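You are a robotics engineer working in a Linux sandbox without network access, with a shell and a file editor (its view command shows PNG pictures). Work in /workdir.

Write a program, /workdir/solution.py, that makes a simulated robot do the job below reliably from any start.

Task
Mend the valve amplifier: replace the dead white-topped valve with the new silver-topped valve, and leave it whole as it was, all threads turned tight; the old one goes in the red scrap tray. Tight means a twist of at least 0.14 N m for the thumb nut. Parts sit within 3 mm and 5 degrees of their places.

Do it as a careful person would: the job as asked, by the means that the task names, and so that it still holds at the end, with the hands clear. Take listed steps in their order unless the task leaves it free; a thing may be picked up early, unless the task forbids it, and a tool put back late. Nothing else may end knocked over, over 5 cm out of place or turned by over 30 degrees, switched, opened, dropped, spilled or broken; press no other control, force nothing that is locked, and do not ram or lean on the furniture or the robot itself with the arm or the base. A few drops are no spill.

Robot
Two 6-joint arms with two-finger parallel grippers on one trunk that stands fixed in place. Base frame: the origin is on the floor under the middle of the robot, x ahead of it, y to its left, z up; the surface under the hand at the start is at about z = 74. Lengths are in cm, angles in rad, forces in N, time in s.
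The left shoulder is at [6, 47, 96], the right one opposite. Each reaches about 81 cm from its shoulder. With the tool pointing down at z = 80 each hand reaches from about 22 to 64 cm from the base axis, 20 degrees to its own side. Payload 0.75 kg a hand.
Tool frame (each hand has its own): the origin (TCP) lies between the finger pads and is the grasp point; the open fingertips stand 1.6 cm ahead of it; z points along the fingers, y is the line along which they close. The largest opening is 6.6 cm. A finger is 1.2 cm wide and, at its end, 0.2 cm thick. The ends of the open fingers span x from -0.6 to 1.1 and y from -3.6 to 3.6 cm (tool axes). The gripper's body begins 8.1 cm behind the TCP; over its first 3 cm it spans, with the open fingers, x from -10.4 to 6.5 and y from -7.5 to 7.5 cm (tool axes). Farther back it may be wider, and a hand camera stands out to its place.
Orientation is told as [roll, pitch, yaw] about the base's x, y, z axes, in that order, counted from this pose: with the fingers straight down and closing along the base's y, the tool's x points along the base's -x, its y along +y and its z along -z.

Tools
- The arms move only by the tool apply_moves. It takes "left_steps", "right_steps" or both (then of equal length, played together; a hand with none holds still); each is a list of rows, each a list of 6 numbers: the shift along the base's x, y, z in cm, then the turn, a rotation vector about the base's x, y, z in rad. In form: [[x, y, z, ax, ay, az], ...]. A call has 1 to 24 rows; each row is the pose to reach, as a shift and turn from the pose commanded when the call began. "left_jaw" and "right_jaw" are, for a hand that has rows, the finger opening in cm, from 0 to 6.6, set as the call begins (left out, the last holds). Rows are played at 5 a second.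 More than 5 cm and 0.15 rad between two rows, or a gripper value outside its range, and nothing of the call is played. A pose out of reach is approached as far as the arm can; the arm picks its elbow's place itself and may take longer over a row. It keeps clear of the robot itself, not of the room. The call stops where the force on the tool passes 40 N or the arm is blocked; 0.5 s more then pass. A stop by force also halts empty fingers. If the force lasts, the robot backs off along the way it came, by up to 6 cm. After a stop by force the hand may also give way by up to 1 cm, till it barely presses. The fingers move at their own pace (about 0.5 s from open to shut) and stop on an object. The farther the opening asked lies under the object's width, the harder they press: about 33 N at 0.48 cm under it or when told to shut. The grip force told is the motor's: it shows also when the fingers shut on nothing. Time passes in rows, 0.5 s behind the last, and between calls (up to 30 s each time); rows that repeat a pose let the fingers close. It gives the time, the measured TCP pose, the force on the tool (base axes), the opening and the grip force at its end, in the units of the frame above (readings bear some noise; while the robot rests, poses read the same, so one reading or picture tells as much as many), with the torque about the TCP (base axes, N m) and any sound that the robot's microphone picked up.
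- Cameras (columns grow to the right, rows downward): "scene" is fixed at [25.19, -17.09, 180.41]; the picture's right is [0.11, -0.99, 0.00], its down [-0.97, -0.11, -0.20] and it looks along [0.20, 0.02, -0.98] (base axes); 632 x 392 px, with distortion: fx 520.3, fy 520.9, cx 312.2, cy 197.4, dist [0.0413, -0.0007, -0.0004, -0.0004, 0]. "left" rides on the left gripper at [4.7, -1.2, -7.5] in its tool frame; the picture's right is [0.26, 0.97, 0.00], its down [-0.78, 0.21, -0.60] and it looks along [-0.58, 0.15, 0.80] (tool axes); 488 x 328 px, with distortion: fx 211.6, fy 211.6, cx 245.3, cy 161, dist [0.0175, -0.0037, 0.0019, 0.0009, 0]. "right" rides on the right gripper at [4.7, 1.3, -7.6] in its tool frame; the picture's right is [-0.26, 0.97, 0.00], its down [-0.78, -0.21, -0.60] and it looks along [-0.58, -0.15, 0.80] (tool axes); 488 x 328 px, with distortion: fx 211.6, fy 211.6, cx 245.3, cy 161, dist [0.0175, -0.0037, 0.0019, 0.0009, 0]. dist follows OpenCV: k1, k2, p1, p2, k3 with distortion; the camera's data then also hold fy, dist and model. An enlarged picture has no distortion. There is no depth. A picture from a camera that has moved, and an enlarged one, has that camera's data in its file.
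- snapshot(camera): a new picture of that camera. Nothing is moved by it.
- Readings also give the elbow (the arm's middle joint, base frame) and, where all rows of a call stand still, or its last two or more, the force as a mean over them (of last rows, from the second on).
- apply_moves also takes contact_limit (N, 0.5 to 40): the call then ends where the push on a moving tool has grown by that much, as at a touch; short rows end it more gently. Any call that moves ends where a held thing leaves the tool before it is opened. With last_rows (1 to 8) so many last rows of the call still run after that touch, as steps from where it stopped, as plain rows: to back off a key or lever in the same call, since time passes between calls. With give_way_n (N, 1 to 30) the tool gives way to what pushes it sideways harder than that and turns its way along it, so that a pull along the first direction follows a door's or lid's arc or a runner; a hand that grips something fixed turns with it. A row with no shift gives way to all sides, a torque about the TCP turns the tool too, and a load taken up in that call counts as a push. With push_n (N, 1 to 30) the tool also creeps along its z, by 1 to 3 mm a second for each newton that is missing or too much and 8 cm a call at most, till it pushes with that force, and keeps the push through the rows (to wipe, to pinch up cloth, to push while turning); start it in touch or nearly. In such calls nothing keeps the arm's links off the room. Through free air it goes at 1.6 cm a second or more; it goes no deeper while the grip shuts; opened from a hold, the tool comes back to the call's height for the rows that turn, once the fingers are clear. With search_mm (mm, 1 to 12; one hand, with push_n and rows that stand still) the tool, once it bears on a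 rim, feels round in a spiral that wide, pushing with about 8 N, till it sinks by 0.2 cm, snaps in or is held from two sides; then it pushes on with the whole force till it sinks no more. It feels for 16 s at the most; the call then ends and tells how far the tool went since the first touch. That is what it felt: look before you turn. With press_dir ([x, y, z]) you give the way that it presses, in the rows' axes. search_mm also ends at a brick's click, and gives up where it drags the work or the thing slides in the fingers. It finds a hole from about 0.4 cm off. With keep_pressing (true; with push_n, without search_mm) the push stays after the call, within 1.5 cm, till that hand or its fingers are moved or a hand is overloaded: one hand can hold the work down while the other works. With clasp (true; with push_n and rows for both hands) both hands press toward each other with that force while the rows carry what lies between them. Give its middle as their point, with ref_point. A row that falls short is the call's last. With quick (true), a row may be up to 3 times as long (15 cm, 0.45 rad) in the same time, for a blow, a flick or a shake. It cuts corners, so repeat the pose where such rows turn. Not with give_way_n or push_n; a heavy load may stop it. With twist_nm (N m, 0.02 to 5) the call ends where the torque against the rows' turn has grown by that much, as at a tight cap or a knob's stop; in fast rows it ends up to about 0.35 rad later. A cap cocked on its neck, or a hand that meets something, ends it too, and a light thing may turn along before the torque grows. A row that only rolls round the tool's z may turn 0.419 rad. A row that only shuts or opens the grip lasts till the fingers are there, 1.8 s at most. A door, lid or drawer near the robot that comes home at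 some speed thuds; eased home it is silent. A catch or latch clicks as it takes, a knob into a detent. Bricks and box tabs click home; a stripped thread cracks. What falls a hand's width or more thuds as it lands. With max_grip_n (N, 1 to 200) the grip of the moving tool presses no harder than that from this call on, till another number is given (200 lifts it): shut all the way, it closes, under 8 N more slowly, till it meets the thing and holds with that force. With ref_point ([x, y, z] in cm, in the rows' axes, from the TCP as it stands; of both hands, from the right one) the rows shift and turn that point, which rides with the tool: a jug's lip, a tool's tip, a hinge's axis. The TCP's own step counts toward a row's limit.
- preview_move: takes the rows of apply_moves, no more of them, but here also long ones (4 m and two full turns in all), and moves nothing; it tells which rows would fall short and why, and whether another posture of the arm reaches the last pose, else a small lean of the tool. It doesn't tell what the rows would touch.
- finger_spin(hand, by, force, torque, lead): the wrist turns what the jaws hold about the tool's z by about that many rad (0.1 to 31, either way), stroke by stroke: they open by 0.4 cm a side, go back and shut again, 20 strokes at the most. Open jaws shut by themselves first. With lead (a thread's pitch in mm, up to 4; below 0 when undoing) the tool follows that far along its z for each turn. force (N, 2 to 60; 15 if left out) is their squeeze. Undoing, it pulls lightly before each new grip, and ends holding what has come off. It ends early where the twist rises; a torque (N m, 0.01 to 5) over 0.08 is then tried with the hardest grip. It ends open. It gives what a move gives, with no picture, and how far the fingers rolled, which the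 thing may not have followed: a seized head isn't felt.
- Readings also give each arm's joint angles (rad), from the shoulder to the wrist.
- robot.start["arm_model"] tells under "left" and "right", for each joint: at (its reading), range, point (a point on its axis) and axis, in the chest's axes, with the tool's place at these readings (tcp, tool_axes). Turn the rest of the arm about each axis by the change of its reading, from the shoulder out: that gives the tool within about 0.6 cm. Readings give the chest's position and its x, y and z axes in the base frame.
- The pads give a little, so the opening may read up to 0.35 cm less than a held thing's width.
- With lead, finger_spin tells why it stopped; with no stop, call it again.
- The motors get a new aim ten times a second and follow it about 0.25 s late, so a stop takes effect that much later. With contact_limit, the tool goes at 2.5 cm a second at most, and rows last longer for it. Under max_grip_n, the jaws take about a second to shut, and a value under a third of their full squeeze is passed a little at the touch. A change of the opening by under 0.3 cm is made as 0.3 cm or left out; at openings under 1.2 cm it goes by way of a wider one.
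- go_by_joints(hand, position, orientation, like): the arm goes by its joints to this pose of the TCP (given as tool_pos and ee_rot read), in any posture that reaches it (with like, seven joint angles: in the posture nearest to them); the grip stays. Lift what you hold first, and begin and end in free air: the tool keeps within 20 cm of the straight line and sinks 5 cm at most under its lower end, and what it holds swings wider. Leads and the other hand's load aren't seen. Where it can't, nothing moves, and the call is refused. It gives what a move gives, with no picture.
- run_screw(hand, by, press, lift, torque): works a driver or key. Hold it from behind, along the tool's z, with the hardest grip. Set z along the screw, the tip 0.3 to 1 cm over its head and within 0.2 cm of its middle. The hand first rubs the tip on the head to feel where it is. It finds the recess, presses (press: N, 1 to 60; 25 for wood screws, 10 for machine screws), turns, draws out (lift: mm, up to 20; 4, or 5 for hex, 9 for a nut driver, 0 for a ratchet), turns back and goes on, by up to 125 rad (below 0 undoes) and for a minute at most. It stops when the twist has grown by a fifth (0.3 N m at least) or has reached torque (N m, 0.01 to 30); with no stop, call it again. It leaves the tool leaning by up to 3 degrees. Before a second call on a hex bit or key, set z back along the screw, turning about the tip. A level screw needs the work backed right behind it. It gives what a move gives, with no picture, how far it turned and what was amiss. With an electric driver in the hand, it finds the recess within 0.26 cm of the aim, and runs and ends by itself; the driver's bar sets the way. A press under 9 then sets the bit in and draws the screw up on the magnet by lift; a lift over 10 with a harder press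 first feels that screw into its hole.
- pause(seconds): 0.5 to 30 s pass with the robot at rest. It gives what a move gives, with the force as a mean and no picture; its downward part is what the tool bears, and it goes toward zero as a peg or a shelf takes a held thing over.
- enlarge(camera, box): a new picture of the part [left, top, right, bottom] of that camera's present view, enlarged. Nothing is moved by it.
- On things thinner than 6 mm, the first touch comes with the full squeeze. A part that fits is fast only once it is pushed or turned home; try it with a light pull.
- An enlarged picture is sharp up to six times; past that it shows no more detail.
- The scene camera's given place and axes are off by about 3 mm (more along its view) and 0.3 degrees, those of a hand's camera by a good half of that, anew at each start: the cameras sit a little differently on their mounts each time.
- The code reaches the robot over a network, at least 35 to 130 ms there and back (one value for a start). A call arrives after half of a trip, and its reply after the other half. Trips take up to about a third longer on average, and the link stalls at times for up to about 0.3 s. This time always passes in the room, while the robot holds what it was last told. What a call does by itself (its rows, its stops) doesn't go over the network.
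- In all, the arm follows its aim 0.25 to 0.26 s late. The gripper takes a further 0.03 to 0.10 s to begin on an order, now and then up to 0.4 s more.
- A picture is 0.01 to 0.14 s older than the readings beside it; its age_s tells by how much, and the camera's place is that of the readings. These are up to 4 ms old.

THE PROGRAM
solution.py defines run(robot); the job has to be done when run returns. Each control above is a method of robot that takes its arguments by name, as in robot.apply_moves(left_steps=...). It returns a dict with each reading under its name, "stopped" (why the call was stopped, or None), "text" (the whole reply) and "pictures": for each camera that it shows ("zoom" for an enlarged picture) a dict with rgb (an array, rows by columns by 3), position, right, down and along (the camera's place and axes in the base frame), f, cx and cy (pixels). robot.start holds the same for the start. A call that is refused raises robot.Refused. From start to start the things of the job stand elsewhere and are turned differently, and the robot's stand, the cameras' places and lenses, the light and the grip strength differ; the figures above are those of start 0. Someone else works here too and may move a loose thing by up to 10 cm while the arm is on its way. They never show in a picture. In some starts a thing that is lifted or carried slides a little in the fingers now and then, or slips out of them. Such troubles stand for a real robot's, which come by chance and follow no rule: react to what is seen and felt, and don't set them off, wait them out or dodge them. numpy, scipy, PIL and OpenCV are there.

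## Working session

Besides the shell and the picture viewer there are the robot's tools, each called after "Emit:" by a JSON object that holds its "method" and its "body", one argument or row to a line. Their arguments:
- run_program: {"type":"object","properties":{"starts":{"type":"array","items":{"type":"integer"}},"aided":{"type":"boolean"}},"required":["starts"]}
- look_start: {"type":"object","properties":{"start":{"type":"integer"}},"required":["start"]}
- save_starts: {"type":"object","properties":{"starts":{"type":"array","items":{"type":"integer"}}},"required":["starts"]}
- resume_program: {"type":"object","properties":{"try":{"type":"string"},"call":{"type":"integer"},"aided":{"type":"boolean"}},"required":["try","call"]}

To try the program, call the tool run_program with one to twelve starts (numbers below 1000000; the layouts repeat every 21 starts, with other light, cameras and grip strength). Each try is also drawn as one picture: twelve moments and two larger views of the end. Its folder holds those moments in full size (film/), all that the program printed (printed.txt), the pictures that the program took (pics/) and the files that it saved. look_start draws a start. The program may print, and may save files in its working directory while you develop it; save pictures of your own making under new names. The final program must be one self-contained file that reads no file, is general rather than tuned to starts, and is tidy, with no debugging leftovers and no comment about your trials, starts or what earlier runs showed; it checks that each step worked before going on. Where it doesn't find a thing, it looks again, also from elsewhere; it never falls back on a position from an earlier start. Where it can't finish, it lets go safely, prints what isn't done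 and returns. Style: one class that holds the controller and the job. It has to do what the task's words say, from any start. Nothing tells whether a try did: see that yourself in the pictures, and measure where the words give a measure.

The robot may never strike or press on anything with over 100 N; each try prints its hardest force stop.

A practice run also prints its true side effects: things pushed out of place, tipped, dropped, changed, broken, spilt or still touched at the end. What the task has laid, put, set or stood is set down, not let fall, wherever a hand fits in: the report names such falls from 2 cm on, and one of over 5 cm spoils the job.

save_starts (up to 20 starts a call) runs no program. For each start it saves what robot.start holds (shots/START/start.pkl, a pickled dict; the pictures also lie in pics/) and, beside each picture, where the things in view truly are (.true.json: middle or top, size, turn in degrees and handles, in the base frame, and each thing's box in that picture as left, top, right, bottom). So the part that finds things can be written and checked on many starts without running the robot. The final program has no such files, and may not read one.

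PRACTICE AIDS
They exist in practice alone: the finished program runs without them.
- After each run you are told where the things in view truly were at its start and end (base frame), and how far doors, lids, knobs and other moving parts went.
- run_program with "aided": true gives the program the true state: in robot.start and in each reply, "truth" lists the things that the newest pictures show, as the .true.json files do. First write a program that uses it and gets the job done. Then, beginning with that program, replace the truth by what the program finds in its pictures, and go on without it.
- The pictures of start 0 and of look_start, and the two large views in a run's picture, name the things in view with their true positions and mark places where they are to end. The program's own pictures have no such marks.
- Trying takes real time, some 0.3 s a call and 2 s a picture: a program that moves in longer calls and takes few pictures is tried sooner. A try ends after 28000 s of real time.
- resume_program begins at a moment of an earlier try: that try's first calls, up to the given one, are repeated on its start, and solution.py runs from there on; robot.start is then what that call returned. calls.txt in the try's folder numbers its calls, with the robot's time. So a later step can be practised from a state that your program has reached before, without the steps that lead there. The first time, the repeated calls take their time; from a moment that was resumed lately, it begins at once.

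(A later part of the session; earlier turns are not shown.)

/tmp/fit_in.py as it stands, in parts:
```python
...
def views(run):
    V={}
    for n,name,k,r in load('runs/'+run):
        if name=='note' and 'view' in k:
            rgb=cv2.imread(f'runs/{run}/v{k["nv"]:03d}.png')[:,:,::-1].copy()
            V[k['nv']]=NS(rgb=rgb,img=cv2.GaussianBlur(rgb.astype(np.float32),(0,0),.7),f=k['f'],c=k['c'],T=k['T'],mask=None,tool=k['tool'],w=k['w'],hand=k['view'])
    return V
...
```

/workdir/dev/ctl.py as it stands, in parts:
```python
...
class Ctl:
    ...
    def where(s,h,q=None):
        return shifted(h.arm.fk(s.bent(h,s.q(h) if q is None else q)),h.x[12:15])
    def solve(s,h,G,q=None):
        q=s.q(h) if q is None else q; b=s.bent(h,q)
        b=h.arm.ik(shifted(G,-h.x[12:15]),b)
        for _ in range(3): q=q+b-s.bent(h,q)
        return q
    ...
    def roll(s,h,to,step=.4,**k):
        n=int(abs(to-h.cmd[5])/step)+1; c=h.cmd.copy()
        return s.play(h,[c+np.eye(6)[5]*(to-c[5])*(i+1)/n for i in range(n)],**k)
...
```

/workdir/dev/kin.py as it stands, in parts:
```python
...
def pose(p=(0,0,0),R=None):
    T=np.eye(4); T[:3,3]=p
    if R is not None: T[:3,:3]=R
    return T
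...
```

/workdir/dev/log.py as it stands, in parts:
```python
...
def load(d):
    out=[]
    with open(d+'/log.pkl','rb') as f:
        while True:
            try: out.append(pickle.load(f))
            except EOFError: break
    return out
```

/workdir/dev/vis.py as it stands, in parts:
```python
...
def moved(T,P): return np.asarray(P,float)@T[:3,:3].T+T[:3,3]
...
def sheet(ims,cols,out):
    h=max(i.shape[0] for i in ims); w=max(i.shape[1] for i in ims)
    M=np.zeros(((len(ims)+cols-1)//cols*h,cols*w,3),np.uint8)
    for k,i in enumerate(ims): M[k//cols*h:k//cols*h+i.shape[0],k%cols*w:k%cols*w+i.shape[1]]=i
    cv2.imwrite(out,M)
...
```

View /tmp/m.png

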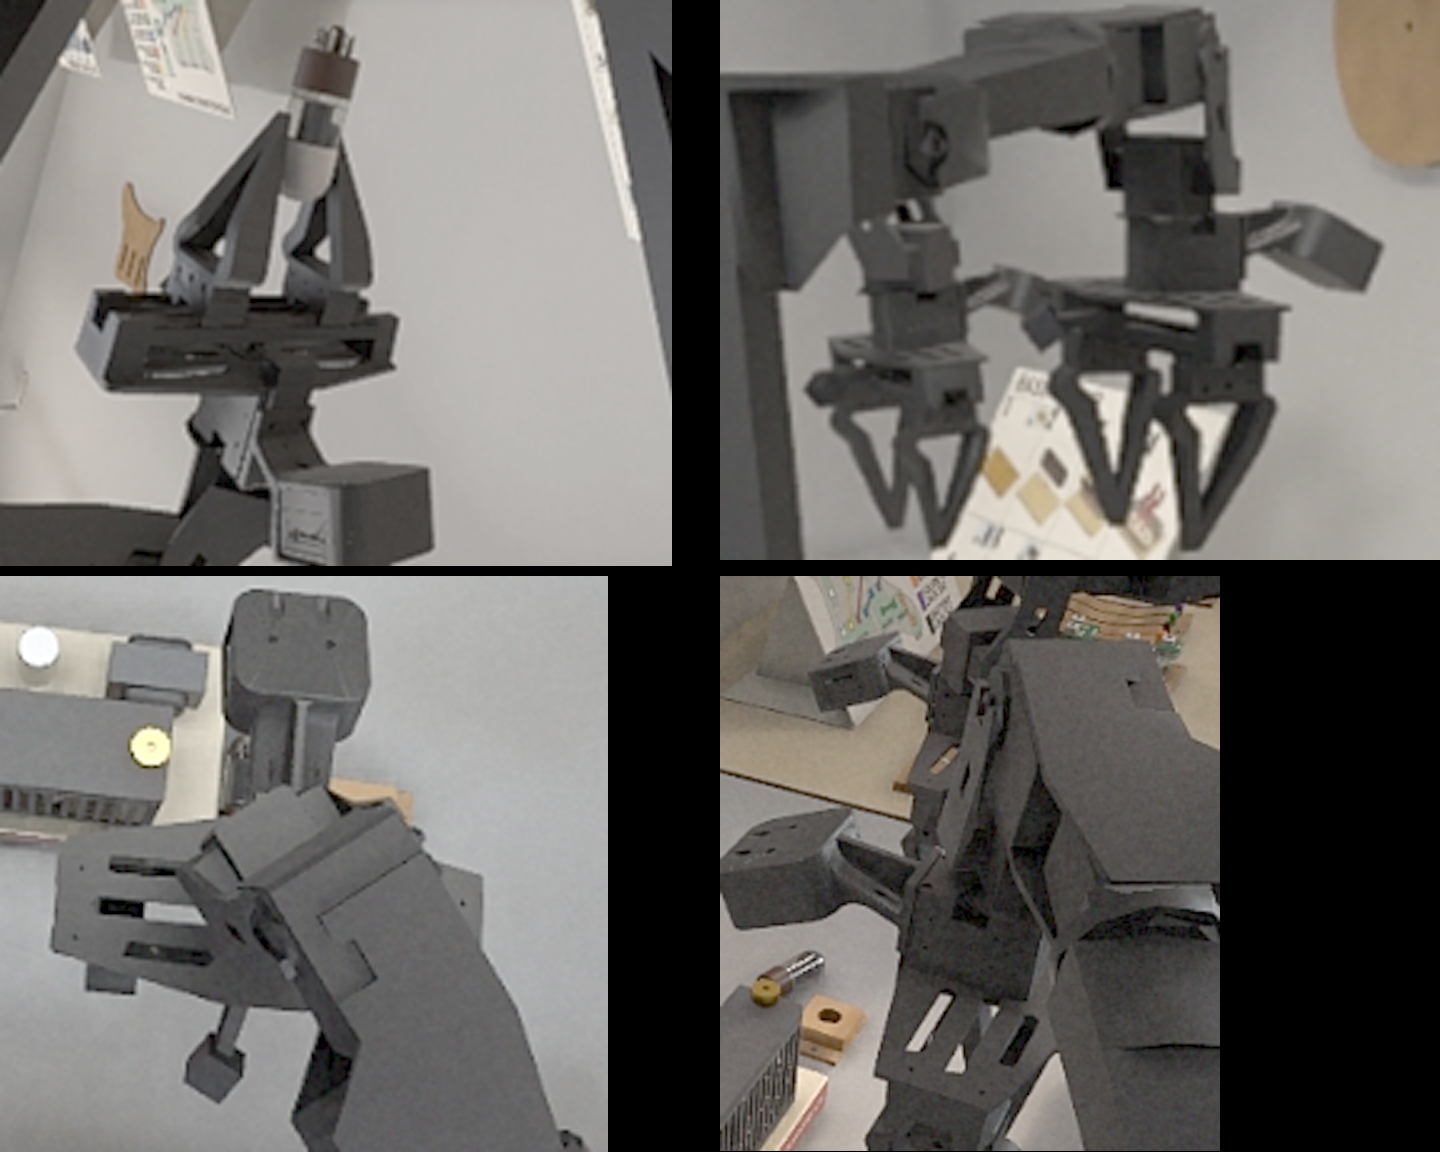

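```bash
cd /workdir; python3 - <<'EOF'
import sys; sys.path.insert(0,'/workdir/dev')
from ctl import *; from log import load
np.set_printoptions(precision=4)
for k in(0,7):
  st=pickle.load(open(f'shots/{k}/start.pkl','rb'))
  for n in('left','right'):
    a=Arm(st,n); T=np.eye(4)
    print(k,n,st['chest position'])
    for i in range(6):
        print('  ',T[:3,:3]@a.ax[i],moved(T,a.pt[i])); R=rot(-a.ax[i]*a.at[i]); T=T@pose(a.pt[i]-R@a.pt[i],R)
    print((T@a.M)[:3].ravel())
print({k:(v if k!='rgb' else v.shape) for k,v in st['pictures']['scene'].items()})
print(st['arm_model']['left'].keys(), st['arm_model']['left']['range'])
for n,name,k,r in load('runs/015_start13'):
    if name=='apply_moves' and 'short' in r['text']: print(r['text'][-900:])
EOF
```

```text
0 left [-0.01, 0.02, 96.02]
   [ 0.  0. -1.] [ 6.0088 47.0176 91.21  ]
   [0.0005 1.     0.    ] [ 6.0088 47.0176 96.02  ]
   [ 0.0005  1.     -0.    ] [ 11.9657  47.014  126.0171]
   [-0. -0. -1.] [ 11.961   47.0083 146.0215]
   [0.0005 1.     0.    ] [ 11.9636  47.0167 156.0226]
   [ 0.  0. -1.] [ 11.9659  47.0127 166.504 ]
[  1.       0.0013  -0.0009  11.9593  -0.0013   1.      -0.      47.0163   0.0009   0.       1.     175.9952]
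0 right [-0.01, 0.02, 96.02]
   [0. 0. 1.] [  5.9712 -46.9824  91.22  ]
   [0.0004 1.     0.    ] [  5.9712 -46.9824  96.02  ]
   [ 0.0004  1.     -0.    ] [ 11.9271 -46.9795 126.0236]
   [ 0.0001 -0.      1.    ] [ 11.9363 -46.988  146.0229]
   [ 0.0003  1.     -0.    ] [ 11.9373 -46.9843 156.0297]
   [ 0.0001 -0.      1.    ] [ 11.9459 -46.9845 166.501 ]
[  1.      -0.0006  -0.0007  11.9344   0.0006   1.       0.     -46.9784   0.0007  -0.       1.     176.0018]
7 left [-0.0, 0.02, 95.99]
   [ 0.  0. -1.] [ 6.0188 47.0176 91.18  ]
   [0.0004 1.     0.    ] [ 6.0188 47.0176 95.99  ]
   [ 0.0004  1.     -0.    ] [ 11.9703  47.0143 125.9891]
   [ 0.  0. -1.] [ 11.975   47.0168 145.994 ]
   [0.0005 1.     0.0001] [ 11.9712  47.0162 155.9906]
   [-0.      0.0001 -1.    ] [ 11.9694  47.0147 166.4622]
[  1.       0.0014  -0.0008  11.9589  -0.0014   1.      -0.0001  47.0156   0.0008   0.0001   1.     175.9637]
7 right [-0.0, 0.02, 95.99]
   [0. 0. 1.] [  5.9812 -46.9824  91.19  ]
   [0.0004 1.     0.    ] [  5.9812 -46.9824  95.99  ]
   [ 0.0004  1.     -0.    ] [ 11.9373 -46.9895 125.988 ]
   [0.0001 0.     1.    ] [ 11.9445 -46.9825 145.9906]
   [ 0.0005  1.     -0.    ] [ 11.942  -46.9884 155.9868]
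   [ 0.0002 -0.      1.    ] [ 11.9429 -46.984  166.4583]
[  1.      -0.0004  -0.0006  11.9381   0.0004   1.      -0.     -46.9839   0.0006   0.       1.     175.9596]
{'position': array([ 11.68,  20.28, 205.03]), 'right': array([-0.6258, -0.78  ,  0.    ]), 'down': array([-0.7335,  0.5885, -0.3401]), 'along': array([ 0.2653, -0.2128, -0.9404]), 'f': 520.3, 'cx': 312.2, 'cy': 197.4, 'fy': 520.9, 'dist': array([ 0.0413, -0.0007, -0.0004, -0.0004,  0.    ]), 'model': 'radial', 'age_s': 0.051, 'rgb': (392, 632, 3)}
dict_keys(['at', 'range', 'point', 'axis', 'slides', 'tcp', 'tool_axes']) [[-3.05433, 3.05433], [-1.81514, 1.22173], [0.0, 0.0], [0.03491, 3.10669], [-3.05433, 3.05433], [-1.8326, 2.19911], [-3.05433, 3.05433]]
pos: [32.54, 6.87, 92.59]
left_ee_rot: [-0.004, -0.834, -1.037]
left_contact_force: [-5.1, 6.2, 2.6]
left_torque: [0.08, 0.16, -0.18]
left_grip_width: 6.6
left_gripper_force: 0.1
left_joint angles: [0.962, 0.138, 0.0, 2.114, 0.789, 0.082, -0.838]
left_elbow: [11.7, 38.8, 124.91]
left hand out of reach, approached as far as the arm can: row 10 (row 10: the arm can't take that pose from this posture; short by 1.5 cm and 0.052 rad)
right_tool_pos: [45.3, -14.74, 96.78]
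right_ee_rot: [-0.033, -0.054, 1.516]
right_contact_force: [-10.1, -8.2, -2.3]
right_torque: [0.11, -0.22, 0.07]
right_grip_width: 2.71
right_gripper_force: 32.0
right_joint angles: [0.681, 0.506, 0.0, 1.152, 0.017, 1.424, -0.84]
right_elbow: [21.41, -34.59, 119.3]
left joints allow a turn about the tool's z of: [2.269, -4.189]
chest position: [-0.0, -0.01, 96.0]
chest axes: [[1.0, 0.0, 0.0], [0.0, 1.0, 0.0], [0.0, 0.0, 1.0]]
```

```bash
mkdir -p /workdir/src; cd /workdir/src; cat > a_geometry.py <<'EOF'
"""Mend the valve amplifier.

The amplifier is taken apart from the top (thumb nuts, cage, caps, retainer), the dead valve is laid in
the scrap tray, the new valve is stood up in the wooden block and plugged in, and all is put back.

The arms are soft and read their pose some degrees wrong, so edge models of the parts are fitted to the
hand cameras' pictures: the amplifier tells where a hand truly is, and a held part how it sits in the
fingers. Lengths are in cm, angles in rad, forces in N; poses are 4 x 4 matrices.
"""
from itertools import product
from types import SimpleNamespace as Record

import cv2
import numpy as np
from scipy.spatial import ConvexHull
from scipy.spatial.transform import Rotation

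# ---------------------------------------------------------------------------------------------- geometry

EX, EY, EZ = np.eye(3)
DOWN = np.diag([-1., 1., -1.])
norm = np.linalg.norm


def unit(v):
    return v / np.maximum(norm(v, axis=-1, keepdims=True), 1e-9)


def rot(v):
    return cv2.Rodrigues(np.array(v, float))[0]


def rvec(R):
    return Rotation.from_matrix(R).as_rotvec()


def wrapped(angle, period=2 * np.pi):
    return (angle + period / 2) % period - period / 2


def pose(p=(0, 0, 0), R=np.eye(3)):
    T = np.eye(4)
    T[:3, :3], T[:3, 3] = R, p
    return T


def turned(yaw):
    return pose(R=rot(yaw * EZ))


def inv(T):
    return pose(-T[:3, :3].T @ T[:3, 3], T[:3, :3].T)


def moved(T, points):
    return np.asarray(points, float) @ T[:3, :3].T + T[:3, 3]


def gap(goal, T):
    """Shift and rotation vector, in the outer axes, that take T to goal."""
    return np.r_[goal[:3, 3] - T[:3, 3], rvec(goal[:3, :3] @ T[:3, :3].T)]


def shifted(T, step):
    return pose(T[:3, 3] + step[:3], T[:3, :3] if len(step) == 3 else rot(step[3:]) @ T[:3, :3])


def nudged(T, step, about):
    """T after a shift and a turn about a point, all in T's own axes."""
    R = rot(step[3:])
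    return T @ pose(about + step[:3] - R @ about, R)


def offset(T, origin, about):
    """The step by which nudged takes origin to T."""
    D = inv(origin) @ T
    return np.r_[moved(D, about) - about, rvec(D[:3, :3])]


def tilt(T):
    return np.arccos(np.clip(T[2, 2], -1, 1))


def square(radius, step):
    """Level offsets that fill a square."""
    ticks = np.arange(-round(radius / step), round(radius / step) + 1) * step
    return np.array(list(product(ticks, ticks, [0])))


EOF
cat > b_shapes.py <<'EOF'
# ------------------------------------------------------------------------------------------------ shapes
# A piece is a pair of edge samples and the planes of a convex solid (or None). An edge sample is a row:
# point, tangent, the normals of the two faces that meet there, rounding radius, whether it shows as a
# crease, spacing, and the number of its solid. A sample without normals is the side of a round rod.

NO_EDGES = np.zeros((0, 16))


def samples(points, tangent, first, second, rounding, crease, spacing):
    E = np.full((len(points), 16), -1.)
    E[:, :3], E[:, 3:6], E[:, 6:9], E[:, 9:12] = points, tangent, first, second
    E[:, 12:15] = rounding, crease, spacing
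    return E


def line(a, b, first, second, rounding=0, crease=True, step=.25):
    a, b = np.array(a, float), np.array(b, float)
    count = max(2, round(norm(b - a) / step))
    points = a + np.outer((np.arange(count) + .5) / count, b - a)
    return samples(points, unit(b - a), first, second, rounding, crease, norm(b - a) / count)


def circle(count, axis=EZ, span=(0, 2 * np.pi)):
    angle = span[0] + (np.arange(count) + .5) * (span[1] - span[0]) / count
    across = np.roll(np.abs(axis), 1)
    return np.outer(np.cos(angle), across) + np.outer(np.sin(angle), np.roll(across, 1))


def ring(centre, radius, count, face=EZ, rounding=0, crease=True, flat=False, span=(0, 2 * np.pi)):
    out = circle(count, face, span)
    return samples(np.array(centre) + out * (radius - rounding) - face * rounding, np.cross(face, out), face,
                   face if flat else out, rounding, crease, radius * (span[1] - span[0]) / count)


def marks(*edges):
    return [(np.vstack(edges), None)]


def hull(points):
    return [(NO_EDGES, np.unique(ConvexHull(points).equations.round(6), axis=0))]


def solid(low, high):
    return [(NO_EDGES, np.c_[np.vstack([np.eye(3), -np.eye(3)]), np.r_[np.negative(high), low]])]


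def box(low, high, rounding=0, corner=0, crease=False, bottom=False, upright=True, step=.25):
    (x0, y0, z0), (x1, y1, z1), r, c = low, high, rounding, max(corner, rounding)
    E = []
    for z, face in [(z1 - r, EZ)] + [(z0 + r, -EZ)] * bottom:
        E += [line([x, y0 + c, z], [x, y1 - c, z], face, side, r, crease, step)
              for x, side in ((x0 + r, -EX), (x1 - r, EX))]
        E += [line([x0 + c, y, z], [x1 - c, y, z], face, side, r, crease, step)
              for y, side in ((y0 + r, -EY), (y1 - r, EY))]
    if upright:
        E += [line([x, y, z0 + r + .1], [x, y, z1 - r - .1], first, second, c, False, step)
              for x, first in ((x0 + c, -EX), (x1 - c, EX)) for y, second in ((y0 + c, -EY), (y1 - c, EY))]
    return [(np.vstack(E), solid(low, high)[0][1])]


def rod(foot, radius, length, axis=EZ, rounding=0, crease=True, top=0, bottom=0, step=.25):
    """A round rod; top and bottom are the numbers of samples round its ends."""
    foot, E = np.array(foot, float), [NO_EDGES]
    if top:
        E.append(ring(foot + axis * length, radius, top, axis, rounding, crease))
    if bottom:
        E.append(ring(foot, radius, bottom, -axis, 0, False))
    if step:
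        E += [line(foot + axis * .05, foot + axis * (length - rounding - .05), 0, 0, side * radius, False, step)
              for side in (1, -1)]
    normals = np.vstack([circle(12, axis), axis, -axis])
    return [(np.vstack(E), np.c_[normals, -normals @ foot - np.r_[np.full(12, radius), length, 0]])]


def placed(pieces, T):
    out = []
    for E, planes in pieces:
        E = E.copy()
        E[:, :12] = (E[:, :12].reshape(-1, 3) @ T[:3, :3].T).reshape(-1, 12)
        E[:, :3] += T[:3, 3]
        out.append((E, None if planes is None else planes @ inv(T)))
    return out


def shape(pieces):
    edges, solids = [NO_EDGES], []
    for E, planes in pieces:
        edges.append(E.copy())
        edges[-1][:, 15] = -1 if planes is None else len(solids)
        solids += [] if planes is None else [planes]
    return Record(pieces=pieces, edges=np.vstack(edges), planes=np.vstack(solids + [np.zeros((0, 4))]),
                  starts=np.cumsum([0] + [len(planes) for planes in solids[:-1]]))


def distance(body, points):
    """How far each point at least is from the solids of a shape; below 0 inside."""
    return np.maximum.reduceat(points @ body.planes[:, :3].T + body.planes[:, 3], body.starts, axis=1).min(1)


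def hidden(body, points, eye, grow, owner=None):
    """Which points the solids of a shape hide from an eye."""
    if not len(body.planes):
        return np.zeros(len(points), bool)
    height = points @ body.planes[:, :3].T + body.planes[:, 3] - grow
    slope = (eye - points) @ body.planes[:, :3].T
    cut = -height / np.where(np.abs(slope) < 1e-9, 1e-9, slope)
    enter = np.maximum.reduceat(np.where(slope <= -1e-9, cut, 0), body.starts, axis=1)
    leave = np.minimum.reduceat(np.where(slope > -1e-9, cut, 1), body.starts, axis=1)
    hit = np.maximum(enter, 0) < np.minimum(leave, 1)
    if owner is not None:
        hit &= owner[:, None] != np.arange(hit.shape[1])
    return hit.any(1)


def skin(low, high, step):
    """Points on the faces of a box."""
    ticks = [np.linspace(a, b, int(np.ceil((b - a) / step)) + 1) for a, b in zip(low, high)]
    points = np.array(list(product(*ticks)))
    return points[(np.isclose(points, low) | np.isclose(points, high)).any(1)]


def barrel(radius, bottom, top):
    """Points on the side of an upright cylinder."""
    return np.vstack([circle(12) * radius + z * EZ for z in np.linspace(bottom, top, int(top - bottom) + 2)])


EOF
cat > d_vision.py <<'EOF'
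# ------------------------------------------------------------------------------------------------ vision
# A view is an undistorted picture with its focal length f, its centre c and the camera's pose T.
# Screens are pairs of a shape and its pose that may hide what is looked for.

def camera_pose(picture):
    axes = np.c_[picture['right'], picture['down'], picture['along']]
    return pose(picture['position'], Rotation.from_matrix(axes).as_matrix())


def make_view(picture, T):
    return Record(image=cv2.GaussianBlur(picture['rgb'].astype(np.float32), (0, 0), .7), f=picture['f'],
                  c=np.array([picture['cx'], picture['cy']]), T=T, maps={})


def project(view, points):
    return points[..., :2] / np.maximum(points[..., 2:], .5) * view.f + view.c


def on_level(view, pixels, z):
    rays = np.c_[(pixels - view.c) / view.f, np.ones(len(pixels))] @ view.T[:3, :3].T
    return view.T[:3, 3] + rays * (z - view.T[2, 3]) / np.minimum(rays[:, 2:], -1e-3)


def in_sight(view, points, screens, margin=3):
    """Which points lie within the picture and behind no screen."""
    ahead = moved(inv(view.T), points)
    pixels = project(view, ahead)
    inside = (pixels > margin) & (pixels < np.array(view.image.shape[1::-1]) - 1 - margin)
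    seen = (ahead[:, 2] > 1) & inside.all(1)
    for body, T in screens:
        seen[seen] = ~hidden(body, moved(inv(T), points[seen]), moved(inv(T), view.T[:3, 3]), .02)
    return seen


def outline(body, T, view, screens=(), margin=3):
    """The edge samples of a shape that a view should show, with their pixels, normals and weights."""
    M = inv(view.T) @ T
    eye, E = inv(M)[:3, 3], body.edges
    point, tangent, first, second, radius = E[:, :3], E[:, 3:6], E[:, 6:9], E[:, 9:12], E[:, 12:13]
    sight, middle = unit(point - eye), unit(first + second)
    a, b, along = (first * sight).sum(1), (second * sight).sum(1), (tangent * sight).sum(1)
    side = ~first.any(1)
    rim, fold = side | (a * b < 0), (a < -.08) & (b < -.08) & (E[:, 13] > 0)
    out = unit(np.cross(tangent, sight))
    out *= np.where(side | ((out * middle).sum(1) > 0), 1, -1)[:, None]
    sine = np.clip(radius / norm(np.cross(point - eye, tangent), axis=1, keepdims=True), -.9, .9)
    out = out * np.sqrt(1 - sine ** 2) - sine * unit(sight - tangent * along[:, None])
    point = point + radius * np.where(rim[:, None], out, middle)
    keep = np.flatnonzero((rim | fold) & (np.abs(along) < .97))
    keep = keep[in_sight(view, moved(T, point[keep]), screens, margin)]
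    keep = keep[~hidden(body, point[keep], eye, -.03, E[keep, 15])]
    ahead = moved(M, point[keep])
    pixels = project(view, ahead)
    run = (project(view, ahead + .01 * tangent[keep] @ M[:3, :3].T) - pixels) / .01
    return Record(points=point[keep], pixels=pixels, normals=unit(run) @ [[0, 1], [-1, 0]],
                  weights=np.minimum(1, (norm(run, axis=1) * E[keep, 14] / 3) ** 2))


def crossings(view, edge, reach):
    """Where the three clearest edges cross each sample's normal, and how clear they are."""
    steps = np.arange(-reach - 2, reach + 3.)
    across = edge.normals[:, None, None] * steps[:, None]
    along = (edge.normals @ [[0, 1], [-1, 0]])[:, None, None] * np.array([-2, 0, 2])[:, None, None]
    pixels = (edge.pixels[:, None, None] + across + along).astype(np.float32).reshape(len(across), -1, 2)
    profile = cv2.remap(view.image, pixels, None, cv2.INTER_LINEAR, borderMode=cv2.BORDER_REPLICATE)
    profile = profile.reshape(len(across), 3, -1, 3).mean(1)
    slope = norm(profile[:, 2:] - profile[:, :-2], axis=2)
    a, b, c = slope[:, :-2], slope[:, 1:-1], slope[:, 2:]
    power = np.where((b >= a) & (b > c), b / (10 + .06 * norm(profile[:, 2:-2], axis=2)), 0)
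    place = steps[2:-2] + np.clip(.5 * (a - c) / np.minimum(a - 2 * b + c, -1e-6), -.5, .5)
    best = np.argsort(-power, axis=1)[:, :3]
    power = np.take_along_axis(power, best, 1)
    return np.take_along_axis(place, best, 1), np.where(power > .35, power ** 2 / (1 + power ** 2), 0)


def fit(body, guess, cov, views, screens=(), about=np.zeros(3), reaches=(6, 3), start=None):
    """Pull a shape onto the edges of some views. The score is the share of its outline that is found."""
    T, prior = guess if start is None else start, np.linalg.inv(cov)
    for reach in reaches:
        rows = []
        for view in views:
            edge, M = outline(body, T, view, screens), inv(view.T) @ T
            if len(edge.points):
                ahead = moved(M, edge.points)
                pull = np.c_[edge.normals, -(edge.normals * ahead[:, :2]).sum(1) / ahead[:, 2]]
                pull = pull * (view.f / ahead[:, 2:]) @ M[:3, :3]
                rows.append((np.c_[pull, np.cross(edge.points - about, pull)], edge.weights[:, None],
                             *crossings(view, edge, reach)))
        if not rows:
            return Record(T=T, cov=cov, score=0, support=0, surprise=0)
        J, weights, place, power = map(np.vstack, zip(*rows))
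        strayed, step = offset(T, guess, about), np.zeros(6)
        for blur in np.geomspace(reach * .6, max(.6, reach * .15), 8):
            match = power * np.exp(-.5 * ((place - (J @ step)[:, None]) / blur) ** 2)
            match *= weights / (match.sum(1, keepdims=True) + .08) / (4 * max(blur, 1) ** 2)
            information = J.T @ (J * match.sum(1, keepdims=True)) + prior
            step = np.linalg.solve(information, J.T @ (match * place).sum(1) - prior @ strayed)
        T = nudged(T, step, about)
    found = (weights * power * np.exp(-.5 * ((place - (J @ step)[:, None]) / 1.2) ** 2)).max(1).sum()
    strayed = offset(T, guess, about)
    return Record(T=T, cov=np.linalg.inv(information), score=found / (weights.sum() + 2), support=weights.sum(),
                  surprise=np.sqrt(strayed @ prior @ strayed))


def edge_maps(view, blur):
    """For twelve directions, how much nearer each pixel is to such an edge than its surroundings are."""
    if blur not in view.maps:
        image = cv2.GaussianBlur(view.image, (0, 0), .8)
        gx, gy = cv2.Sobel(image, cv2.CV_32F, 1, 0) / 4, cv2.Sobel(image, cv2.CV_32F, 0, 1) / 4
        xx, xy, yy = (gx * gx).sum(2), (gx * gy).sum(2), (gy * gy).sum(2)
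        power = (xx + yy) / (8 + .05 * norm(image, axis=2)) ** 2
        angle, maps = .5 * np.arctan2(2 * xy, xx - yy), []
        for k in range(12):
            near = (power / (1 + power) * np.cos(angle - k * np.pi / 12) ** 24).astype(np.float32)
            near = cv2.GaussianBlur(cv2.dilate(near, np.ones((blur | 1, blur | 1), np.uint8)), (0, 0), blur * .6)
            maps.append(np.pad(near - .7 * cv2.GaussianBlur(near, (0, 0), blur * 2.5), 1))
        view.maps[blur] = np.array(maps)
    return view.maps[blur]


def rate(view, edge, T, steps, about, blur):
    """How well an outline, nudged by each of many steps, lies on the view's edges."""
    pick = np.linspace(0, len(edge.points) - 1, min(200, len(edge.points))).astype(int)
    M, (height, width) = inv(view.T) @ T, view.image.shape[:2]
    turns = (M[:3, :3] @ Rotation.from_rotvec(steps[:, 3:]).as_matrix()).transpose(0, 2, 1)
    pixels = project(view, (edge.points[pick] - about) @ turns + moved(M, about + steps[:, :3])[:, None]) + 1.5
    angle = np.arctan2(edge.normals[pick, 1], edge.normals[pick, 0]) + (steps[:, 3:] @ M[2, :3])[:, None]
    values = edge_maps(view, blur)[np.round(angle * 12 / np.pi).astype(int) % 12,
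                                   np.clip(pixels[..., 1], 0, height + 1).astype(int),
                                   np.clip(pixels[..., 0], 0, width + 1).astype(int)]
    return values @ edge.weights[pick] / (edge.weights[pick].sum() + 2)


def match(body, guess, cov, view, screens=(), about=np.zeros(3), tries=1200):
    """Like fit, but from the best of many poses drawn round the guess, so as not to stick on a wrong edge."""
    edge, starts = outline(body, guess, view, screens, margin=-30), [guess]
    if len(edge.points) >= 12:
        spread, random = np.linalg.cholesky(cov).T, np.random.default_rng(0)
        draws = random.normal(size=(tries, 6)) * 1.3
        for blur, stride in zip((7, 7, 4, 4, 2, 2), .35 * .7 ** np.arange(6)):
            merit = rate(view, edge, guess, draws @ spread, about, blur) - .004 * (draws ** 2).sum(1)
            best = draws[np.argsort(-merit)[:50]]
            jitter = random.normal(size=(300, 6)) * random.uniform(.2, 1, (300, 1)) * stride
            draws = np.vstack([best, np.repeat(best, 6, axis=0) + jitter])
        starts += [nudged(guess, draw @ spread, about) for draw in best[[0, 10, 40]]]
    fits = [fit(body, guess, cov * 4, [view], screens, about, (5, 3), start) for start in starts]
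    return max(fits, key=lambda found: found.score - .005 * found.surprise ** 2)


def chroma(view):
    """The logarithms of red and blue over green."""
    logs = np.log(view.image + 10)
    return logs[..., ::2] - logs[..., 1:2]


def tint(view, colour):
    """How much of a chroma each pixel has, from 0 to 1."""
    colour = np.array(colour) / np.dot(colour, colour)
    along, across = np.moveaxis((chroma(view) - view.cast) @ np.c_[colour, colour @ [[0, 1], [-1, 0]]], 2, 0)
    return (np.clip(along, 0, 1) * np.exp(-(across / (.35 * np.maximum(along, .6))) ** 2)).astype(np.float32)


EOF
python3 - <<'EOF'
import sys; sys.path.insert(0,'/workdir/dev')
from vis import *
V=[cv2.imread(f'/workdir/runs/{f}') for f in ('015_start13/v066.png','015_start13/v074.png','011_start13/v023.png','014_start13/v055.png')]
V[2]=cv2.resize(V[2][180:300,190:370],(488,327),interpolation=cv2.INTER_CUBIC)
sheet([cv2.resize((255*(x/255.)**.6).astype(np.uint8),None,fx=1.5,fy=1.5) for x in V],2,'/tmp/m.png')
EOF
ls /workdir/runs/007_start6 /workdir/runs/008_start0 /workdir/runs/003_start8/pics
```

```text
/workdir/runs/003_start8/pics:
000_left.json
000_left.png
000_right.json
000_right.png
000_scene.json
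000_scene.png
001_zoom.json
001_zoom.png
002_zoom.json
002_zoom.png
003_zoom.json
003_zoom.png
004_zoom.json
004_zoom.png
005_zoom.json
005_zoom.png
006_zoom.json
006_zoom.png
007_zoom.json
007_zoom.png
008_zoom.json
008_zoom.png

/workdir/runs/007_start6:
calls.txt
film
film.png
log.pkl
pics
printed.txt
solution.py

/workdir/runs/008_start0:
calls.txt
film
film.png
log.pkl
pics
printed.txt
solution.py
```

View /tmp/m.png

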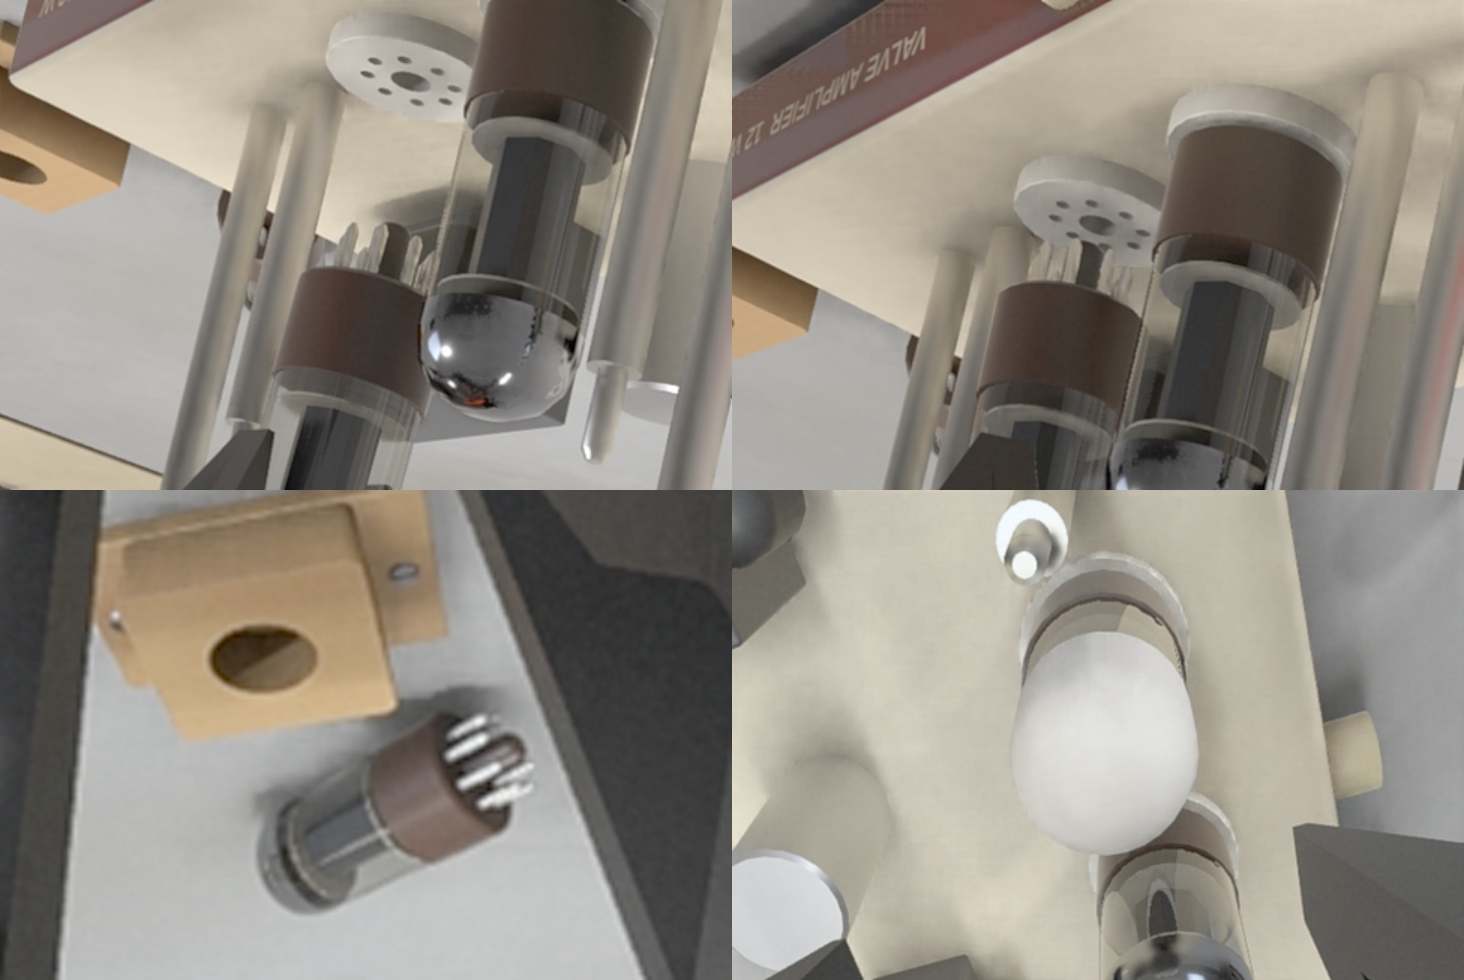

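```bash
cd /workdir; ls; ls src dev runs; wc -l src/* dev/*.py; cat src/a_geometry.py src/b_shapes.py
```

```text
dev
pics
runs
shots
solution.py
src
start0
dev:
P.json
__pycache__
bundle.py
ctl.py
kin.py
log.py
model.py
plot.py
vis.py

runs:
002_start1
003_start8
004_start10
005_start10
006_start0
007_start14
007_start15
007_start6
007_start8
008_start0
008_start7
009_start13
010_start13
011_start13
012_start13
013_start13
014_start13
015_start13

src:
a_geometry.py
b_shapes.py
d_vision.py
   89 src/a_geometry.py
  126 src/b_shapes.py
  162 src/d_vision.py
   33 dev/bundle.py
  126 dev/ctl.py
   44 dev/kin.py
   23 dev/log.py
   49 dev/model.py
   17 dev/plot.py
  198 dev/vis.py
  867 total
"""Mend the valve amplifier.

The amplifier is taken apart from the top (thumb nuts, cage, caps, retainer), the dead valve is laid in
the scrap tray, the new valve is stood up in the wooden block and plugged in, and all is put back.

The arms are soft and read their pose some degrees wrong, so edge models of the parts are fitted to the
hand cameras' pictures: the amplifier tells where a hand truly is, and a held part how it sits in the
fingers. Lengths are in cm, angles in rad, forces in N; poses are 4 x 4 matrices.
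"""
from itertools import product
from types import SimpleNamespace as Record

import cv2
import numpy as np
from scipy.spatial import ConvexHull
from scipy.spatial.transform import Rotation

# ---------------------------------------------------------------------------------------------- geometry

EX, EY, EZ = np.eye(3)
DOWN = np.diag([-1., 1., -1.])
norm = np.linalg.norm


def unit(v):
    return v / np.maximum(norm(v, axis=-1, keepdims=True), 1e-9)


def rot(v):
    return cv2.Rodrigues(np.array(v, float))[0]


def rvec(R):
    return Rotation.from_matrix(R).as_rotvec()


def wrapped(angle, period=2 * np.pi):
    return (angle + period / 2) % period - period / 2


def pose(p=(0, 0, 0), R=np.eye(3)):
    T = np.eye(4)
    T[:3, :3], T[:3, 3] = R, p
    return T


def turned(yaw):
    return pose(R=rot(yaw * EZ))


def inv(T):
    return pose(-T[:3, :3].T @ T[:3, 3], T[:3, :3].T)


def moved(T, points):
    return np.asarray(points, float) @ T[:3, :3].T + T[:3, 3]


def gap(goal, T):
    """Shift and rotation vector, in the outer axes, that take T to goal."""
    return np.r_[goal[:3, 3] - T[:3, 3], rvec(goal[:3, :3] @ T[:3, :3].T)]


def shifted(T, step):
    return pose(T[:3, 3] + step[:3], T[:3, :3] if len(step) == 3 else rot(step[3:]) @ T[:3, :3])


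def nudged(T, step, about):
    """T after a shift and a turn about a point, all in T's own axes."""
    R = rot(step[3:])
    return T @ pose(about + step[:3] - R @ about, R)


def offset(T, origin, about):
    """The step by which nudged takes origin to T."""
    D = inv(origin) @ T
    return np.r_[moved(D, about) - about, rvec(D[:3, :3])]


def tilt(T):
    return np.arccos(np.clip(T[2, 2], -1, 1))


def square(radius, step):
    """Level offsets that fill a square."""
    ticks = np.arange(-round(radius / step), round(radius / step) + 1) * step
    return np.array(list(product(ticks, ticks, [0])))


# ------------------------------------------------------------------------------------------------ shapes
# A piece is a pair of edge samples and the planes of a convex solid (or None). An edge sample is a row:
# point, tangent, the normals of the two faces that meet there, rounding radius, whether it shows as a
# crease, spacing, and the number of its solid. A sample without normals is the side of a round rod.

NO_EDGES = np.zeros((0, 16))


def samples(points, tangent, first, second, rounding, crease, spacing):
    E = np.full((len(points), 16), -1.)
    E[:, :3], E[:, 3:6], E[:, 6:9], E[:, 9:12] = points, tangent, first, second
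    E[:, 12:15] = rounding, crease, spacing
    return E


def line(a, b, first, second, rounding=0, crease=True, step=.25):
    a, b = np.array(a, float), np.array(b, float)
    count = max(2, round(norm(b - a) / step))
    points = a + np.outer((np.arange(count) + .5) / count, b - a)
    return samples(points, unit(b - a), first, second, rounding, crease, norm(b - a) / count)


def circle(count, axis=EZ, span=(0, 2 * np.pi)):
    angle = span[0] + (np.arange(count) + .5) * (span[1] - span[0]) / count
    across = np.roll(np.abs(axis), 1)
    return np.outer(np.cos(angle), across) + np.outer(np.sin(angle), np.roll(across, 1))


def ring(centre, radius, count, face=EZ, rounding=0, crease=True, flat=False, span=(0, 2 * np.pi)):
    out = circle(count, face, span)
    return samples(np.array(centre) + out * (radius - rounding) - face * rounding, np.cross(face, out), face,
                   face if flat else out, rounding, crease, radius * (span[1] - span[0]) / count)


def marks(*edges):
    return [(np.vstack(edges), None)]


def hull(points):
    return [(NO_EDGES, np.unique(ConvexHull(points).equations.round(6), axis=0))]


def solid(low, high):
    return [(NO_EDGES, np.c_[np.vstack([np.eye(3), -np.eye(3)]), np.r_[np.negative(high), low]])]


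def box(low, high, rounding=0, corner=0, crease=False, bottom=False, upright=True, step=.25):
    (x0, y0, z0), (x1, y1, z1), r, c = low, high, rounding, max(corner, rounding)
    E = []
    for z, face in [(z1 - r, EZ)] + [(z0 + r, -EZ)] * bottom:
        E += [line([x, y0 + c, z], [x, y1 - c, z], face, side, r, crease, step)
              for x, side in ((x0 + r, -EX), (x1 - r, EX))]
        E += [line([x0 + c, y, z], [x1 - c, y, z], face, side, r, crease, step)
              for y, side in ((y0 + r, -EY), (y1 - r, EY))]
    if upright:
        E += [line([x, y, z0 + r + .1], [x, y, z1 - r - .1], first, second, c, False, step)
              for x, first in ((x0 + c, -EX), (x1 - c, EX)) for y, second in ((y0 + c, -EY), (y1 - c, EY))]
    return [(np.vstack(E), solid(low, high)[0][1])]


def rod(foot, radius, length, axis=EZ, rounding=0, crease=True, top=0, bottom=0, step=.25):
    """A round rod; top and bottom are the numbers of samples round its ends."""
    foot, E = np.array(foot, float), [NO_EDGES]
    if top:
        E.append(ring(foot + axis * length, radius, top, axis, rounding, crease))
    if bottom:
        E.append(ring(foot, radius, bottom, -axis, 0, False))
    if step:
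        E += [line(foot + axis * .05, foot + axis * (length - rounding - .05), 0, 0, side * radius, False, step)
              for side in (1, -1)]
    normals = np.vstack([circle(12, axis), axis, -axis])
    return [(np.vstack(E), np.c_[normals, -normals @ foot - np.r_[np.full(12, radius), length, 0]])]


def placed(pieces, T):
    out = []
    for E, planes in pieces:
        E = E.copy()
        E[:, :12] = (E[:, :12].reshape(-1, 3) @ T[:3, :3].T).reshape(-1, 12)
        E[:, :3] += T[:3, 3]
        out.append((E, None if planes is None else planes @ inv(T)))
    return out


def shape(pieces):
    edges, solids = [NO_EDGES], []
    for E, planes in pieces:
        edges.append(E.copy())
        edges[-1][:, 15] = -1 if planes is None else len(solids)
        solids += [] if planes is None else [planes]
    return Record(pieces=pieces, edges=np.vstack(edges), planes=np.vstack(solids + [np.zeros((0, 4))]),
                  starts=np.cumsum([0] + [len(planes) for planes in solids[:-1]]))


def distance(body, points):
    """How far each point at least is from the solids of a shape; below 0 inside."""
    return np.maximum.reduceat(points @ body.planes[:, :3].T + body.planes[:, 3], body.starts, axis=1).min(1)


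def hidden(body, points, eye, grow, owner=None):
    """Which points the solids of a shape hide from an eye."""
    if not len(body.planes):
        return np.zeros(len(points), bool)
    height = points @ body.planes[:, :3].T + body.planes[:, 3] - grow
    slope = (eye - points) @ body.planes[:, :3].T
    cut = -height / np.where(np.abs(slope) < 1e-9, 1e-9, slope)
    enter = np.maximum.reduceat(np.where(slope <= -1e-9, cut, 0), body.starts, axis=1)
    leave = np.minimum.reduceat(np.where(slope > -1e-9, cut, 1), body.starts, axis=1)
    hit = np.maximum(enter, 0) < np.minimum(leave, 1)
    if owner is not None:
        hit &= owner[:, None] != np.arange(hit.shape[1])
    return hit.any(1)


def skin(low, high, step):
    """Points on the faces of a box."""
    ticks = [np.linspace(a, b, int(np.ceil((b - a) / step)) + 1) for a, b in zip(low, high)]
    points = np.array(list(product(*ticks)))
    return points[(np.isclose(points, low) | np.isclose(points, high)).any(1)]


def barrel(radius, bottom, top):
    """Points on the side of an upright cylinder."""
    return np.vstack([circle(12) * radius + z * EZ for z in np.linspace(bottom, top, int(top - bottom) + 2)])
```

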